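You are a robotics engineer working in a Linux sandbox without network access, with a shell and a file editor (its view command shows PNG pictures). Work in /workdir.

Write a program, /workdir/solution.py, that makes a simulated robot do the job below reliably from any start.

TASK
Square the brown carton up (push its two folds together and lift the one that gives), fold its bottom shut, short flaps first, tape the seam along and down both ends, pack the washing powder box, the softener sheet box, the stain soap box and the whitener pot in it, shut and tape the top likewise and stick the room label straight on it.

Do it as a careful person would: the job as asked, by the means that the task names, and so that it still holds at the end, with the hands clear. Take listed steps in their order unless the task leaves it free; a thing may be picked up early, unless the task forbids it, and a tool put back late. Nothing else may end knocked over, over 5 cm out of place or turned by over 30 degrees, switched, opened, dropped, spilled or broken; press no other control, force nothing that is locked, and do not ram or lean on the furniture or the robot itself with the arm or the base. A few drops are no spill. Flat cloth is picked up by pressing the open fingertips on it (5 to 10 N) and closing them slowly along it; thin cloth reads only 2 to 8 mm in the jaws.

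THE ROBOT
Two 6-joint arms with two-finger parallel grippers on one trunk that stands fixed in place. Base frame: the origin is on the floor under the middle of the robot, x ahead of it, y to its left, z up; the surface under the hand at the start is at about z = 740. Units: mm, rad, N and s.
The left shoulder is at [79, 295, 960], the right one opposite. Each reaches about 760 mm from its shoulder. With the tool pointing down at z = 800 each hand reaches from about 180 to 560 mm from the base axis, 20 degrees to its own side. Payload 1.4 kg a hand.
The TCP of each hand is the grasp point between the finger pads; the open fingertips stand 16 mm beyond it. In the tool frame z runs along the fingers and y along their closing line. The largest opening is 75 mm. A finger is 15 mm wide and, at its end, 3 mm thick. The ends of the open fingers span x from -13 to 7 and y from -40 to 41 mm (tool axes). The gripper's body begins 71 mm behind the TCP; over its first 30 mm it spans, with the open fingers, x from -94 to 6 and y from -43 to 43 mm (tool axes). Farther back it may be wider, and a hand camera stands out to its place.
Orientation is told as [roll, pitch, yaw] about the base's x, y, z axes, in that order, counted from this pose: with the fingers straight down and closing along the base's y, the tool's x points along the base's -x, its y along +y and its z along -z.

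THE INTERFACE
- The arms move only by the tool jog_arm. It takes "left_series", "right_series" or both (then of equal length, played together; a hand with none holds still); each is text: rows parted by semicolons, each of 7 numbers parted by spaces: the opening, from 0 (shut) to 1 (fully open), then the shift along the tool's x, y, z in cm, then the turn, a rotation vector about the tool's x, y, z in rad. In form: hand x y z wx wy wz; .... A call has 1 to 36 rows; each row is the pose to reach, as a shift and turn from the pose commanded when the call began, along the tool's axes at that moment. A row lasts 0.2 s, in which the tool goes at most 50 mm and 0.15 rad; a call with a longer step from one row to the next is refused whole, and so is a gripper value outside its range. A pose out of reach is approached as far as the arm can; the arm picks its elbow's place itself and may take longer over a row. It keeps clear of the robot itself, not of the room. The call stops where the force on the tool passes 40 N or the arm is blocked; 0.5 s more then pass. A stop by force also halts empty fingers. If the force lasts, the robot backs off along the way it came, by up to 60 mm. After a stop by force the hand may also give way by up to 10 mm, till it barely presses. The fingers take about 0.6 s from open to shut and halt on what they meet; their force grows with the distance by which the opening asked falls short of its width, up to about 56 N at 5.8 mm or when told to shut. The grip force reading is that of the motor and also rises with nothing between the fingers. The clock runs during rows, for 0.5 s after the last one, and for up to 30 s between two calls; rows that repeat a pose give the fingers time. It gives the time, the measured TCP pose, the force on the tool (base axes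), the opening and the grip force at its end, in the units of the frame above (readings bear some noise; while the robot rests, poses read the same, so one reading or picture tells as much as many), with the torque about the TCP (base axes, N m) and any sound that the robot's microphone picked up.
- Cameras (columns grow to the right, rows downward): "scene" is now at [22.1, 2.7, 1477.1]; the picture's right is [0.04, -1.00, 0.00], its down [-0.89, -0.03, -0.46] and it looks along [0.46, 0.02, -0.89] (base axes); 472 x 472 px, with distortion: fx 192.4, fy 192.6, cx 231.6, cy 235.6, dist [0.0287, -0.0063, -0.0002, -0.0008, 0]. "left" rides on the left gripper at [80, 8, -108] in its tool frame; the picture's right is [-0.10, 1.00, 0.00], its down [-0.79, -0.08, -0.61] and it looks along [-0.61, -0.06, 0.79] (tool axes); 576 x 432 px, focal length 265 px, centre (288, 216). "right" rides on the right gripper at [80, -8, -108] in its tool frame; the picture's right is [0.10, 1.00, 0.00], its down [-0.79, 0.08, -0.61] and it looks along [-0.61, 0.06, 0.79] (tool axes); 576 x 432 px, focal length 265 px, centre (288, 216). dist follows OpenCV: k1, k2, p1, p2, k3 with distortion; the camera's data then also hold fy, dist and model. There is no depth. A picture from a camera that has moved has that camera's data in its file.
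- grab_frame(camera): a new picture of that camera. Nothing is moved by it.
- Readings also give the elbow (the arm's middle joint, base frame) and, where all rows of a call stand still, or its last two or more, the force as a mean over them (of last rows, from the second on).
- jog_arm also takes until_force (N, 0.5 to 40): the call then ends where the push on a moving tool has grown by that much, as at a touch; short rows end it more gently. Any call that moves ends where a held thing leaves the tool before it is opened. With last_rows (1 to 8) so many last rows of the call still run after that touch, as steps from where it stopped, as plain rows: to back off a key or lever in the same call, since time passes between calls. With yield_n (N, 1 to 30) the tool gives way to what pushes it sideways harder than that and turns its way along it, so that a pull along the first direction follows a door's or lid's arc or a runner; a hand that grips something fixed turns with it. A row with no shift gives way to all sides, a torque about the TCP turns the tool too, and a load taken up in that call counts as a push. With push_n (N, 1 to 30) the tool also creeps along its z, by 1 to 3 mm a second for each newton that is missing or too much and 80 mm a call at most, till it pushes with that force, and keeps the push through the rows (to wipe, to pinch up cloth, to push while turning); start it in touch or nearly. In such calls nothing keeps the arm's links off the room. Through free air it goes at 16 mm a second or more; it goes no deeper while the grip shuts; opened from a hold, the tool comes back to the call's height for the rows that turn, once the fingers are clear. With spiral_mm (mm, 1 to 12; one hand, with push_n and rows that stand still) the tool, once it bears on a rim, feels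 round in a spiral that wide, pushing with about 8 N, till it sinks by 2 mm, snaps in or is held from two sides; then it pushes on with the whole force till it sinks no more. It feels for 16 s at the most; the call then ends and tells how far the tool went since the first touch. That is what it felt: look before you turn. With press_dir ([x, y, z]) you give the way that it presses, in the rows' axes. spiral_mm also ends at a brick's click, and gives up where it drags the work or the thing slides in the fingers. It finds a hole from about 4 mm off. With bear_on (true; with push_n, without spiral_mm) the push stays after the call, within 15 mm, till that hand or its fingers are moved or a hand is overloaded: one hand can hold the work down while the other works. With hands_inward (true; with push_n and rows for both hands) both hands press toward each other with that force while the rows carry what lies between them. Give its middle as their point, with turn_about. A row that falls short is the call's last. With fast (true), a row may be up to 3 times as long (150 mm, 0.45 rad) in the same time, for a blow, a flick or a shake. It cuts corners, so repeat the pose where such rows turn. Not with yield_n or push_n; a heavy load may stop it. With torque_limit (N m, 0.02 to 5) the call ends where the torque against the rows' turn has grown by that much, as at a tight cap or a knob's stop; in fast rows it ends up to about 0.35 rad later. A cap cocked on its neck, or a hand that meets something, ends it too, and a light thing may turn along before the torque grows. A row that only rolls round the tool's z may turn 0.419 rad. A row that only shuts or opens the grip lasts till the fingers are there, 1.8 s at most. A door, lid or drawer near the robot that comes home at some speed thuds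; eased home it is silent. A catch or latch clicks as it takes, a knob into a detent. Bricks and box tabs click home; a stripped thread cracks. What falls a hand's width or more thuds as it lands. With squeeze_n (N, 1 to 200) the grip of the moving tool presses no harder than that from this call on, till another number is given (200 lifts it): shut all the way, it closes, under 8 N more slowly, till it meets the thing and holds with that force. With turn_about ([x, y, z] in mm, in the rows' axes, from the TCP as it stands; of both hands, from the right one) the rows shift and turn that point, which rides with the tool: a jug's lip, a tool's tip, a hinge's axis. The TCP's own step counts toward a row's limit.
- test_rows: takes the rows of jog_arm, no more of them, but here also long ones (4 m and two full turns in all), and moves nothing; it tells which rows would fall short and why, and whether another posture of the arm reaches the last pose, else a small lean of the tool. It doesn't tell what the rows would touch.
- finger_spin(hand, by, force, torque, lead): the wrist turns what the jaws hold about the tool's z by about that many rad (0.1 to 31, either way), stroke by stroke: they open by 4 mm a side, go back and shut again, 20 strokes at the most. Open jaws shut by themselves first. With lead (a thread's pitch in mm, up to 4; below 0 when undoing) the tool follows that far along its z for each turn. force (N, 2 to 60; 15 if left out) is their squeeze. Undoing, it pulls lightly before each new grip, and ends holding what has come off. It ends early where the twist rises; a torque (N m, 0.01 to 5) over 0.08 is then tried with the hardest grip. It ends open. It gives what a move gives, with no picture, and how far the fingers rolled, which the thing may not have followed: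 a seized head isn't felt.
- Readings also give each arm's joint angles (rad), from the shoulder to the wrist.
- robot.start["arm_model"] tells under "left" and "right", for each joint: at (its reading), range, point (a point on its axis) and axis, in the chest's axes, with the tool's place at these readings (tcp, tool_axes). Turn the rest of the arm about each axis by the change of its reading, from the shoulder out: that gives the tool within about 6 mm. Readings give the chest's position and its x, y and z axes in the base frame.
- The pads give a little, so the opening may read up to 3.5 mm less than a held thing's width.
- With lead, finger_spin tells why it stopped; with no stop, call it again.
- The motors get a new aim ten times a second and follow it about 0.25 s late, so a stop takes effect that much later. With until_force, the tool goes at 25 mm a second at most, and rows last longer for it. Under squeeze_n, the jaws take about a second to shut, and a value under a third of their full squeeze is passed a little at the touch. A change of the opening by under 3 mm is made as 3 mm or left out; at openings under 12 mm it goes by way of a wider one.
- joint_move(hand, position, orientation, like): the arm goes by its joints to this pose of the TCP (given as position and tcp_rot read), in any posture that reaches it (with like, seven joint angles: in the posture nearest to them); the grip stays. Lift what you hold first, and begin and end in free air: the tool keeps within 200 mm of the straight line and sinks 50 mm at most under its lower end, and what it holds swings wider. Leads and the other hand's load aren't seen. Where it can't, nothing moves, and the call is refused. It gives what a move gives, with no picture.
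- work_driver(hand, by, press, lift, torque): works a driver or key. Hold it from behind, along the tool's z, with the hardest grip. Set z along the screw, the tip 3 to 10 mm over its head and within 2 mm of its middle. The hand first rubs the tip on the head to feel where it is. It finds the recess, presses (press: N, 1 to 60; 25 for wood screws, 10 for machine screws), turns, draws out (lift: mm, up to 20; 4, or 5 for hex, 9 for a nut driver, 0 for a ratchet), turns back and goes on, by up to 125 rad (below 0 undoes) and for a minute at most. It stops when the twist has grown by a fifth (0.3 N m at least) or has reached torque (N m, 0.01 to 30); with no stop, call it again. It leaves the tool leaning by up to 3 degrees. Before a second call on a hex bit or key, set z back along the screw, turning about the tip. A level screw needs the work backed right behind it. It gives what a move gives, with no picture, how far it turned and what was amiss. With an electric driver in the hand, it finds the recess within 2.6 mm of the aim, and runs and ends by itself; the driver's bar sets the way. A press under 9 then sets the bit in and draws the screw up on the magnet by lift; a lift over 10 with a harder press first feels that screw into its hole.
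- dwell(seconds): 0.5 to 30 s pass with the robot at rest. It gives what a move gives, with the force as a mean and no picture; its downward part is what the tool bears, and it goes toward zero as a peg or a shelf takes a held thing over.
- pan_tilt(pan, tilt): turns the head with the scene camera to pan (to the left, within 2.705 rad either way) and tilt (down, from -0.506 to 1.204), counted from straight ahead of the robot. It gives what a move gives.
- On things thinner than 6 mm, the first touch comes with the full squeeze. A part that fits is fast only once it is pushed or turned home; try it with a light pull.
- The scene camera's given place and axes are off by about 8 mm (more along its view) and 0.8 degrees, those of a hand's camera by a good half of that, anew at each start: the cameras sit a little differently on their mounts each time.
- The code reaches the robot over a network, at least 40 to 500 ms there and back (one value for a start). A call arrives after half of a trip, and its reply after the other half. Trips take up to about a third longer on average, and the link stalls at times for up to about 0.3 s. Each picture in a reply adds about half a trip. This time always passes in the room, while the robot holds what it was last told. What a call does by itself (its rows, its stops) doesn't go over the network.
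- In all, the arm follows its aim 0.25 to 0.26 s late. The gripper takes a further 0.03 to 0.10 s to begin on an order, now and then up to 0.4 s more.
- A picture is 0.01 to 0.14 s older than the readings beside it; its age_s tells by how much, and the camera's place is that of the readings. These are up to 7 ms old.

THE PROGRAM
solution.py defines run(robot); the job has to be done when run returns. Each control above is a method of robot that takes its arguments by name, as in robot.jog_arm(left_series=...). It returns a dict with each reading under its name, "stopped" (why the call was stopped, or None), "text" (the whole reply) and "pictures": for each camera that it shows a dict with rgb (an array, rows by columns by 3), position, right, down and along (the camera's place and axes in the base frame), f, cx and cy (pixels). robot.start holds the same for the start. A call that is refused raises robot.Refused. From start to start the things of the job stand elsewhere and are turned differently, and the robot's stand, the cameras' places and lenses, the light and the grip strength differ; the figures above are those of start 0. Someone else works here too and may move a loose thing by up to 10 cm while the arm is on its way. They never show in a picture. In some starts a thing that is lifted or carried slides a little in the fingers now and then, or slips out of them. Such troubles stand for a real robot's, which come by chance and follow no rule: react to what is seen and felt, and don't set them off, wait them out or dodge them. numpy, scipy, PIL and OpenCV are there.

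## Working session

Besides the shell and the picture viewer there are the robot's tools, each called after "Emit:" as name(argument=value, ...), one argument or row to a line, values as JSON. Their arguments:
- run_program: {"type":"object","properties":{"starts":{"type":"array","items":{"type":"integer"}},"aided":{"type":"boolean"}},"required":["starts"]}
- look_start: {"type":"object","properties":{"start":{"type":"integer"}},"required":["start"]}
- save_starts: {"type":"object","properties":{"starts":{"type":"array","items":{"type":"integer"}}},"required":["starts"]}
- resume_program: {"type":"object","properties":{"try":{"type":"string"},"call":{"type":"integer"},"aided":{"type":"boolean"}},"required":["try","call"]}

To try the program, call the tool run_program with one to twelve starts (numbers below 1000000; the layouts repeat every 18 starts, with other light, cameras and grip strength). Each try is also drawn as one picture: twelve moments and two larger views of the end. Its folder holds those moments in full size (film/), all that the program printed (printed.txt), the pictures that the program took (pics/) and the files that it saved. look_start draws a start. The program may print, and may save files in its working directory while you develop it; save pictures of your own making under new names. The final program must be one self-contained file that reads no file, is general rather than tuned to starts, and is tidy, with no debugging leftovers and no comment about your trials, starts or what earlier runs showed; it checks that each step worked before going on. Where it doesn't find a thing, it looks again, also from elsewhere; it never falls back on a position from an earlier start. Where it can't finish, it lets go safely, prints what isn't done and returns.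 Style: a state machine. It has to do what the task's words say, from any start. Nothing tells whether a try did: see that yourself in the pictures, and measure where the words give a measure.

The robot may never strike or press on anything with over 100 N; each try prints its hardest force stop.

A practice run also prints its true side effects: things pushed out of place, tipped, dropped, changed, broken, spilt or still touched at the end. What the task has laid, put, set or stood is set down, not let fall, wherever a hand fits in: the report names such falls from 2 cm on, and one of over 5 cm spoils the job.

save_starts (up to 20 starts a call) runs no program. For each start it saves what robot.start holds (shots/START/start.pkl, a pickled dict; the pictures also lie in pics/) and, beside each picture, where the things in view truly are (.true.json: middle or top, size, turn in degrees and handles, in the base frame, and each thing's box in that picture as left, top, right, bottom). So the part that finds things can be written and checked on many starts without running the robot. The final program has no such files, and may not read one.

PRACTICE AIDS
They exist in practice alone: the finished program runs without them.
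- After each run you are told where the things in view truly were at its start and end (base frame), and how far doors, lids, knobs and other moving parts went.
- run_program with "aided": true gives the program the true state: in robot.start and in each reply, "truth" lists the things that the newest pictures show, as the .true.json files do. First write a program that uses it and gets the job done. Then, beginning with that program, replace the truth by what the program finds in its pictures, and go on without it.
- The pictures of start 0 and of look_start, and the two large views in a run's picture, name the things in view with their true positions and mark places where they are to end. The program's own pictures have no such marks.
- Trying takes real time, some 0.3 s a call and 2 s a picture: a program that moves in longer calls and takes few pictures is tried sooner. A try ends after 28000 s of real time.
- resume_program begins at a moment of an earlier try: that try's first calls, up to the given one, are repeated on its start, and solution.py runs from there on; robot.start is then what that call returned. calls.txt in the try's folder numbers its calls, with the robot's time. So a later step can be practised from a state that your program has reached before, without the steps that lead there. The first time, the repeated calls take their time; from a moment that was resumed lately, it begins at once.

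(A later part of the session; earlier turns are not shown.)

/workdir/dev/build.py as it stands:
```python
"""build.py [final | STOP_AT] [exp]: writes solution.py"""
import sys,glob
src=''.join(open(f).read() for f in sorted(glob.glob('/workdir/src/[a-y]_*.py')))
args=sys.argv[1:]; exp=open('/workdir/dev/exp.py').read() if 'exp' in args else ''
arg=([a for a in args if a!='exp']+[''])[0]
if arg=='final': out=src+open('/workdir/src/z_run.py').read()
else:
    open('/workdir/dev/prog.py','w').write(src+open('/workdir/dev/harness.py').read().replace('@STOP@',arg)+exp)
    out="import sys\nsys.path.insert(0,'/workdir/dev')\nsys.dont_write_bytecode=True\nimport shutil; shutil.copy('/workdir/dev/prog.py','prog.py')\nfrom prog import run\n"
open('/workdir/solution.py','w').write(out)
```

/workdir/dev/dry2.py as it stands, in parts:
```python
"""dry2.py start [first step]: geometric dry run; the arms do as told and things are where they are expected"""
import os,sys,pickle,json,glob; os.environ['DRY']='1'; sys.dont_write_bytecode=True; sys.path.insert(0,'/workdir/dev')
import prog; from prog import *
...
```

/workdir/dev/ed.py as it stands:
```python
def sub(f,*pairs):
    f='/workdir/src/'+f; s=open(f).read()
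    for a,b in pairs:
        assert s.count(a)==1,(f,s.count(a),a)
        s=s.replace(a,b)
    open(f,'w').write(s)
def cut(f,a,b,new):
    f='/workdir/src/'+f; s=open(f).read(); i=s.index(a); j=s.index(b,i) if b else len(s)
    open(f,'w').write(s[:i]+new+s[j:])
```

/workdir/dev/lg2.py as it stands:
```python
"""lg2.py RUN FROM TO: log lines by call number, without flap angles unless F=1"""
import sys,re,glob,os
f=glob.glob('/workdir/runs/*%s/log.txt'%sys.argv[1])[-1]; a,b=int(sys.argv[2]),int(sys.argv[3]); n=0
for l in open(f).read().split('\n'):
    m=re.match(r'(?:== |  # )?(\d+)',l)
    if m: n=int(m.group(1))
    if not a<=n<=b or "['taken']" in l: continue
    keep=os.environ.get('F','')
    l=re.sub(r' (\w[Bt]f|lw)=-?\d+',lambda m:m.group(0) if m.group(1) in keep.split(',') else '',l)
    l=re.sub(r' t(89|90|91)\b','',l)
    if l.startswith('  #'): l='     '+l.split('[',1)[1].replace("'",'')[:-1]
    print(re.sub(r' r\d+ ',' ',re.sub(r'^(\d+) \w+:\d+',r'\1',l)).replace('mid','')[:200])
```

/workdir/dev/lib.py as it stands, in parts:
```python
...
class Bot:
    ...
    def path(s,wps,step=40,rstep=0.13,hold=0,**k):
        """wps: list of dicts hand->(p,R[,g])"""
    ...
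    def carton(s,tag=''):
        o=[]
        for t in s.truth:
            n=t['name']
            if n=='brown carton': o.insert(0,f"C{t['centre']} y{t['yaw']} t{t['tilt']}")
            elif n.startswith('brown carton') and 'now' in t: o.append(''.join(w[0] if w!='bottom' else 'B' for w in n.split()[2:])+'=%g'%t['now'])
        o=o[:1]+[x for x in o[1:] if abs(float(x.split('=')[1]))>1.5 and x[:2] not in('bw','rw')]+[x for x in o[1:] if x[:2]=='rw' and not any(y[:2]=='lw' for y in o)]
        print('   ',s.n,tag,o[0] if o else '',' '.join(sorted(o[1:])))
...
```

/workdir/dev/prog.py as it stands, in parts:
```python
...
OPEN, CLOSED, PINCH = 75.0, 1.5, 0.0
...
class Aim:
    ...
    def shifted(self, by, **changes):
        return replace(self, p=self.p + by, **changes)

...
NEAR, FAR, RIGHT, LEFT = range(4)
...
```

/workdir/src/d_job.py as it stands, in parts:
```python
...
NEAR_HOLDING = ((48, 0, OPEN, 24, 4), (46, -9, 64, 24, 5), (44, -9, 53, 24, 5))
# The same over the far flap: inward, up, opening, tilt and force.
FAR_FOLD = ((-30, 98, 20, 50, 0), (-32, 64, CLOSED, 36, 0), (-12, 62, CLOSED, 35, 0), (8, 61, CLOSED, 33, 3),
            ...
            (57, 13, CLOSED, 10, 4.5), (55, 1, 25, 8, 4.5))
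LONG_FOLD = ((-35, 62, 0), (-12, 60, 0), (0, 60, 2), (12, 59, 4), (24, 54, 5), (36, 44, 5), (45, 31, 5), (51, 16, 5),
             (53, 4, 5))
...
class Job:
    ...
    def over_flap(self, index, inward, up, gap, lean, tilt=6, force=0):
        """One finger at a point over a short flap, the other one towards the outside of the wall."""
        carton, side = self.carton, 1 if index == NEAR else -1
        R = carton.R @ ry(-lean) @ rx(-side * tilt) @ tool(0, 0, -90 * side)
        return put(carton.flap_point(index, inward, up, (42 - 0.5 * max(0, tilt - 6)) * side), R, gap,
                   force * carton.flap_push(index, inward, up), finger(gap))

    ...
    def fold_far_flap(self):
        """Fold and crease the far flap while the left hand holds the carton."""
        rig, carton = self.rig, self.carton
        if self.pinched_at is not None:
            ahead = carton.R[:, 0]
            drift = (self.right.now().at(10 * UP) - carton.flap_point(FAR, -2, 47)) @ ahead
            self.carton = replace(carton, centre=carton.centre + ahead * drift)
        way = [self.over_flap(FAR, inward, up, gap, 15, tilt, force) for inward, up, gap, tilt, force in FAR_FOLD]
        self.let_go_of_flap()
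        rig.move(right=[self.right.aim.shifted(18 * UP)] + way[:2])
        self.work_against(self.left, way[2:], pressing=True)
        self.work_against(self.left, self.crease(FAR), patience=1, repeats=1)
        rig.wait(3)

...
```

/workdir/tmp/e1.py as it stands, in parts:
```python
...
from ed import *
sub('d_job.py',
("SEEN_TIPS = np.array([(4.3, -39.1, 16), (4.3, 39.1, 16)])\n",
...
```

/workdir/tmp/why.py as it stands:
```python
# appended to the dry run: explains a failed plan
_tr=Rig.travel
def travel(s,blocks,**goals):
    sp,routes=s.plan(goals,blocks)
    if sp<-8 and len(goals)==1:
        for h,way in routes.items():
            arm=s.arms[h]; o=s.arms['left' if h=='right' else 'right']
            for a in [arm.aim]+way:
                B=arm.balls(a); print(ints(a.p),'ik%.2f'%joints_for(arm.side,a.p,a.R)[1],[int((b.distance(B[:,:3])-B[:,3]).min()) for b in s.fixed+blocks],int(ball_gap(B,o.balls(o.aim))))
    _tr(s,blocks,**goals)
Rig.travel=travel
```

```bash
cd /workdir && python - <<'E'
import sys; sys.path.insert(0,'/workdir/dev')
from ed import *
cut('d_job.py','# The same over the far flap','LONG_FOLD = (','''# The same over the far flap: inward, up, opening, tilt, force and a shift to the left. The shift brings the push
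# into line with the hand that holds the carton; else the tube shears, and the flap jams between the long ones.
FAR_FOLD = ((-30, 98, 20, 52, 0, 25), (-32, 64, CLOSED, 38, 0, 48), (-12, 62, CLOSED, 36, 0, 50),
            (8, 61, CLOSED, 34, 3, 50), (25, 57, CLOSED, 30, 4, 50), (38, 50, CLOSED, 26, 4.5, 48),
            (48, 40, CLOSED, 21, 4.5, 40), (55, 27, CLOSED, 15, 4.5, 28), (57, 13, CLOSED, 10, 4.5, 14),
            (55, 1, 25, 8, 4.5, 3))
''')
sub('d_job.py',('''        way = [self.over_flap(FAR, inward, up, gap, 15, tilt, force) for inward, up, gap, tilt, force in FAR_FOLD]
''','''        way = [self.over_flap(FAR, inward, up, gap, 15, tilt, force).shifted(shift * carton.R[:, 1])
               for inward, up, gap, tilt, force, shift in FAR_FOLD]
'''))
E
python dev/build.py take_gun && for sp in 400,-35 400,-5 400,-65; do BOX=1 SPOT=$sp FROM=fold_short_flaps python dev/dry2.py 3 2>&1 | grep -E "fold_far|work_ag" | uniq | tr '\n' ';'; echo; done;  BOX=1 STOP_AT=fold_long_top_flaps FROM=shut_top python dev/dry2.py 3 2>&1 | grep -v "^get_ready" | uniq | tr '\n' ';'
```

```text
    plan take_uppe:1350 ['right'] spare -2;
```

Emit:
resume_program(
  try="122_start18",
  call=151,
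  aided=true,
)

```text
start 18: the program ran to its end; ended at 420 s after 59 calls; force stops 0; side effects: none; picture: runs/126_start18/film.png
truly, at the start (base frame, mm): brown carton middle [308.0, -19.0, 742.0], turned -90.0 degrees; washing powder box middle [401.0, 391.0, 760.0], turned 145.0 degrees; brown carton inside top [266.0, -19.0, 818.0], turned -90.0 degrees; softener sheet box middle [352.0, 321.0, 757.0], turned 145.0 degrees; stain soap box middle [335.0, 222.0, 757.0], turned 145.0 degrees; whitener pot middle [264.0, 271.0, 764.0], turned 145.0 degrees; room label middle [550.0, -365.0, 815.0], turned -108.0 degrees; brown carton front bottom flap middle [222.0, -18.0, 742.0], turned to 0.0 degrees (shut 90.0, open 0.0); brown carton left bottom flap middle [226.0, 17.0, 748.0], turned to 0.0 degrees (shut 90.0, open 0.0); brown carton left wall middle [308.0, 16.0, 748.0], turned to 2.0 degrees (shut 90.0, open 0.0); brown carton back bottom flap middle [221.0, -168.0, 751.0], turned to 0.0 degrees (shut 90.0, open 0.0); brown carton back wall middle [307.0, -169.0, 751.0], turned to 178.0 degrees (shut 90.0, open 0.0); goods tray middle [350.0, 319.0, 746.0], turned 145.0 degrees; brown carton left top flap middle [391.0, 16.0, 748.0], turned to 0.0 degrees (shut 90.0, open 0.0); brown carton front top flap middle [395.0, -19.0, 742.0], turned to 0.0 degrees (shut 90.0, open 0.0); brown carton back top flap middle [394.0, -169.0, 751.0], turned to 0.0 degrees (shut 90.0, open 0.0)
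truly, at the end (base frame, mm): brown carton middle [390.0, 16.0, 864.0], turned 177.0 degrees; washing powder box middle [401.0, 391.0, 760.0], turned 145.0 degrees; brown carton inside top [386.0, -61.0, 906.0], turned 177.0 degrees; softener sheet box middle [352.0, 321.0, 757.0], turned 145.0 degrees; stain soap box middle [335.0, 222.0, 757.0], turned 145.0 degrees; whitener pot middle [264.0, 271.0, 764.0], turned 145.0 degrees; room label middle [550.0, -365.0, 815.0], turned -108.0 degrees; red tape gun middle [317.0, -428.0, 769.0], turned 60.0 degrees; brown carton back wall middle [384.0, -138.0, 864.0], turned to 88.8 degrees (shut 90.0, open 0.0); brown carton back bottom flap middle [386.0, -108.0, 936.0], turned to 51.9 degrees (shut 90.0, open 0.0); goods tray middle [350.0, 319.0, 746.0], turned 145.0 degrees; brown carton back top flap middle [384.0, -137.0, 778.0], turned to 1.7 degrees (shut 90.0, open 0.0); brown carton front bottom flap middle [388.0, -14.0, 936.0], turned to 52.0 degrees (shut 90.0, open 0.0); brown carton right bottom flap middle [313.0, -56.0, 904.0], turned to 95.9 degrees (shut 90.0, open 0.0); brown carton left bottom flap middle [461.0, -66.0, 904.0], turned to 95.8 degrees (shut 90.0, open 0.0); label feeder middle [575.0, -373.0, 777.0], turned -108.0 degrees
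truly, parts that move: brown carton front bottom flap turns from 90 (shut) to 0 (open) degrees: 0 at the start, -5.7 to 90.5 on the way, 52 at the end; brown carton left bottom flap turns from 90 (shut) to 0 (open) degrees: 0 at the start, -2.9 to 161.9 on the way, 95.8 at the end; brown carton left wall turns from 90 (shut) to 0 (open) degrees: 2 at the start, 2 to 95.4 on the way, 91.2 at the end; brown carton back bottom flap turns from 90 (shut) to 0 (open) degrees: 0 at the start, -2.5 to 90.5 on the way, 51.9 at the end; brown carton back wall turns from 90 (shut) to 0 (open) degrees: 178 at the start, 84.6 to 178 on the way, 88.8 at the end; brown carton left top flap turns from 90 (shut) to 0 (open) degrees: 0 at the start, 0 to 0 on the way, 0 at the end; brown carton front top flap turns from 90 (shut) to 0 (open) degrees: 0 at the start, -0.6 to 2.1 on the way, -0.1 at the end; brown carton back top flap turns from 90 (shut) to 0 (open) degrees: 0 at the start, 0 to 2.2 on the way, 1.7 at the end
resume 122_start18/ck_151_fold_short_flaps.sig 0.002
fold_short_flaps@151 fold_long_flaps@194 end@210 clock 420 real 175 mid(387,-61,864) y177 t90 bBf=51 fBf=52 lBf=95 lw=91 rBf=95 TODO 5
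```

Emit:
resume_program(
  try="122_start21",
  call=171,
  aided=true,
)

```text
start 21: the program ran to its end; ended at 497 s after 64 calls; force stops 0; side effects: none; picture: runs/127_start21/film.png
truly, at the start (base frame, mm): brown carton middle [377.0, -31.0, 742.0], turned -86.0 degrees; washing powder box middle [410.0, 239.0, 760.0], turned 102.0 degrees; brown carton inside top [335.0, -33.0, 818.0], turned -86.0 degrees; softener sheet box middle [327.0, 221.0, 757.0], turned 102.0 degrees; stain soap box middle [247.0, 159.0, 757.0], turned 102.0 degrees; whitener pot middle [229.0, 243.0, 764.0], turned 102.0 degrees; room label middle [620.0, -360.0, 815.0], turned -88.0 degrees; goods tray middle [324.0, 220.0, 746.0], turned 102.0 degrees; brown carton front bottom flap middle [291.0, -36.0, 742.0], turned to 0.0 degrees (shut 90.0, open 0.0); brown carton left bottom flap middle [293.0, -1.0, 748.0], turned to 0.0 degrees (shut 90.0, open 0.0); brown carton left wall middle [375.0, 4.0, 748.0], turned to 2.0 degrees (shut 90.0, open 0.0); brown carton back bottom flap middle [300.0, -186.0, 751.0], turned to 0.0 degrees (shut 90.0, open 0.0); brown carton back wall middle [386.0, -180.0, 751.0], turned to 178.0 degrees (shut 90.0, open 0.0); brown carton front top flap middle [463.0, -25.0, 742.0], turned to 0.0 degrees (shut 90.0, open 0.0); brown carton left top flap middle [457.0, 9.0, 748.0], turned to 0.0 degrees (shut 90.0, open 0.0); brown carton back top flap middle [473.0, -175.0, 751.0], turned to 0.0 degrees (shut 90.0, open 0.0)
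truly, at the end (base frame, mm): brown carton middle [431.0, 1.0, 864.0], turned 175.0 degrees; washing powder box middle [405.0, 248.0, 760.0], turned 98.0 degrees; brown carton inside top [425.0, -76.0, 906.0], turned 175.0 degrees; softener sheet box middle [321.0, 236.0, 757.0], turned 98.0 degrees; stain soap box middle [237.0, 180.0, 757.0], turned 98.0 degrees; whitener pot middle [225.0, 265.0, 764.0], turned 98.0 degrees; room label middle [620.0, -360.0, 815.0], turned -88.0 degrees; brown carton back wall middle [415.0, -152.0, 864.0], turned to 91.2 degrees (shut 90.0, open 0.0); brown carton back bottom flap middle [418.0, -122.0, 936.0], turned to 52.0 degrees (shut 90.0, open 0.0); red tape gun middle [395.0, -429.0, 769.0], turned 65.0 degrees; goods tray middle [318.0, 237.0, 746.0], turned 98.0 degrees; brown carton back top flap middle [416.0, -152.0, 778.0], turned to 0.9 degrees (shut 90.0, open 0.0); brown carton right bottom flap middle [349.0, -71.0, 904.0], turned to 95.6 degrees (shut 90.0, open 0.0); brown carton left bottom flap middle [497.0, -81.0, 903.0], turned to 97.7 degrees (shut 90.0, open 0.0); brown carton right wall middle [312.0, -67.0, 864.0], turned to 88.8 degrees (shut 90.0, open 0.0); brown carton front bottom flap middle [428.0, -29.0, 936.0], turned to 52.1 degrees (shut 90.0, open 0.0)
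truly, parts that move: brown carton front bottom flap turns from 90 (shut) to 0 (open) degrees: 0 at the start, -3.5 to 90.7 on the way, 52.1 at the end; brown carton left bottom flap turns from 90 (shut) to 0 (open) degrees: 0 at the start, -3.4 to 165.6 on the way, 97.7 at the end; brown carton left wall turns from 90 (shut) to 0 (open) degrees: 2 at the start, 2 to 94.8 on the way, 88.8 at the end; brown carton back bottom flap turns from 90 (shut) to 0 (open) degrees: 0 at the start, -1.5 to 90.6 on the way, 52 at the end; brown carton back wall turns from 90 (shut) to 0 (open) degrees: 178 at the start, 85.2 to 178 on the way, 91.2 at the end; brown carton front top flap turns from 90 (shut) to 0 (open) degrees: 0 at the start, -1 to 1.7 on the way, -0.5 at the end; brown carton left top flap turns from 90 (shut) to 0 (open) degrees: 0 at the start, 0 to 0.2 on the way, 0.2 at the end; brown carton back top flap turns from 90 (shut) to 0 (open) degrees: 0 at the start, -0.1 to 1.4 on the way, 0.9 at the end
resume 122_start21/ck_171_fold_short_flaps.sig 0.01
fold_short_flaps@171 fold_long_flaps@221 end@235 clock 496 real 202 mid(423,-75,864) y175 t90 bBf=52 fBf=52 lBf=97 lw=88 rBf=95 TODO 5
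```

```bash
cd /workdir && echo --- 18; F=lBf,lw,fBf,bBf python dev/lg2.py start18 168 190 | sed 's/l\[[^r]*F[0-9]* //'; echo --- 21; F=lBf,lw,fBf,bBf python dev/lg2.py start21 189 210 | sed 's/l\[[^r]*F[0-9]* //'; ls -d runs/12[5-9]*
```

```text
--- 18
168 r[507,-69,994] e[5,1,-2] w30 F3 (377,-29,864) y-178 lBf=-3 lw=87
169 r[534,-61,976] e[-3,0,7] w1 F6 (377,-29,864) y-178 lBf=-3 lw=87
170 r[516,-62,962] e[2,-1,-6] w1 F11 (376,-29,864) y-178 lw=86
     stopped in row 2 (left hand): the held thing left the tool; the commanded pose is now the measured one
172 r[493,-61,962] e[-2,-1,-7] w1 F12 (375,-28,865) y-179 lBf=12 lw=83
173 r[475,-62,958] e[-8,-2,-12] w1 F12 (374,-28,866) y180 lBf=23 lw=83
174 r[474,-65,965] e[-13,-6,-9] w1 F8 (373,-29,869) y179 lBf=20 lw=83
175 r[471,-64,962] e[-8,-7,-5] w1 F6 (373,-29,868) y179 lBf=23 lw=83
176 r[468,-64,955] e[1,-6,-1] w1 F8 (371,-29,865) y179 lBf=28 lw=83
177 r[466,-63,950] e[5,-7,-3] w1 F14 (372,-29,864) y179 lBf=33 lw=83
178 r[466,-64,949] e[9,-6,7] w17 F8 (370,-29,864) y178 lBf=40 lw=83
179 r[461,-63,943] e[9,-6,6] w17 F13 (369,-29,864) y178 fBf=-3 lBf=50 lw=83
180 r[467,-62,943] e[7,-2,19] w45 F11 (365,-29,864) y177 fBf=-5 lBf=56 lw=83
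181 r[464,-62,938] e[7,-2,21] w45 F14 (365,-29,864) y177 fBf=-6 lBf=61 lw=83
182 r[496,-61,933] e[23,3,34] w74 F12 (366,-29,864) y177 fBf=-5 lBf=66 lw=85
     stopped in row 1 (left hand): the held thing left the tool; the commanded pose is now the measured one
184 r[497,-64,934] e[33,4,44] w74 F16 (366,-29,864) y177 fBf=-4 lBf=66 lw=85
185 r[497,-64,935] e[42,7,63] w74 F20 (366,-29,864) y177 fBf=-4 lBf=66 lw=85
== 185 back_off clock 372
186 (366,-27,864) y176 fBf=-3 lBf=78 lw=87
187 (358,-28,864) y176 lBf=128 lw=92
188 r[473,-65,891] e[3,2,5] w75 F5 (364,-27,864) y178 lBf=122 lw=91
189 r[455,-73,1003] e[1,0,0] w75 F10 (364,-27,864) y178 lBf=69 lw=91
190 joint_move  
--- 21
189 r[512,-70,992] e[7,-1,-8] w30 F4 (396,-34,864) y-179 lBf=-3 lw=87
190 r[535,-15,985] e[-1,2,10] w1 F8 (396,-34,864) y-179 lBf=-3 lw=87
191 r[520,-17,968] e[4,-1,-5] w1 F13 (394,-32,865) y-179 lw=86
192 r[490,-16,972] e[-2,0,-4] w1 F13 (392,-33,869) y-179 lBf=15 lw=84
193 r[478,-19,965] e[2,-1,-6] w1 F14 (391,-34,868) y-180 lBf=24 lw=84
194 r[470,-23,960] e[6,-1,-6] w1 F16 (390,-37,868) y179 lBf=34 lw=84
     stopped in row 2 (left hand): the held thing left the tool; the commanded pose is now the measured one
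196 r[454,-40,946] e[2,-7,-11] w1 F13 (385,-47,867) y174 lBf=51 lw=85
     stopped in row 2 (left hand): the held thing left the tool; the commanded pose is now the measured one
198 r[445,-51,936] e[4,-7,-9] w1 F8 (378,-53,864) y169 lBf=60 lw=86
199 r[443,-51,931] e[7,5,0] w1 F5 (378,-53,864) y169 lBf=64 lw=86
     stopped in row 2 (left hand): the held thing left the tool; the commanded pose is now the measured one
201 r[446,-69,918] e[-3,6,-4] w25 F5 (381,-62,864) y166 lBf=84 lw=92
202 r[477,-80,922] e[-8,4,-1] w75 F11 (385,-66,864) y165 lBf=85 lw=92
203 r[481,-83,921] e[-13,6,1] w75 F12 (386,-66,864) y165 lBf=85 lw=92
204 r[485,-83,909] e[-16,7,6] w75 F11 (386,-66,864) y166 lBf=97 lw=92
205 r[486,-83,905] e[-18,8,6] w75 F11 (386,-66,864) y166 lBf=102 lw=92
     stopped in row 1 (left hand): the held thing left the tool; the commanded pose is now the measured one
207 r[494,-79,898] e[-18,13,15] w75 F18 (391,-65,864) y168 fBf=-3 lBf=111 lw=92
208 r[497,-79,895] e[-17,18,19] w75 F13 (391,-65,864) y169 fBf=-3 lBf=114 lw=92
209 r[495,-78,892] e[-18,24,26] w56 F15 (396,-65,864) y171 lBf=118 lw=92
210 r[503,-82,886] e[-12,30,26] w55 F13 (402,-70,864) y173 lBf=127 lw=93
runs/125_start20
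runs/126_start18
runs/127_start21
```

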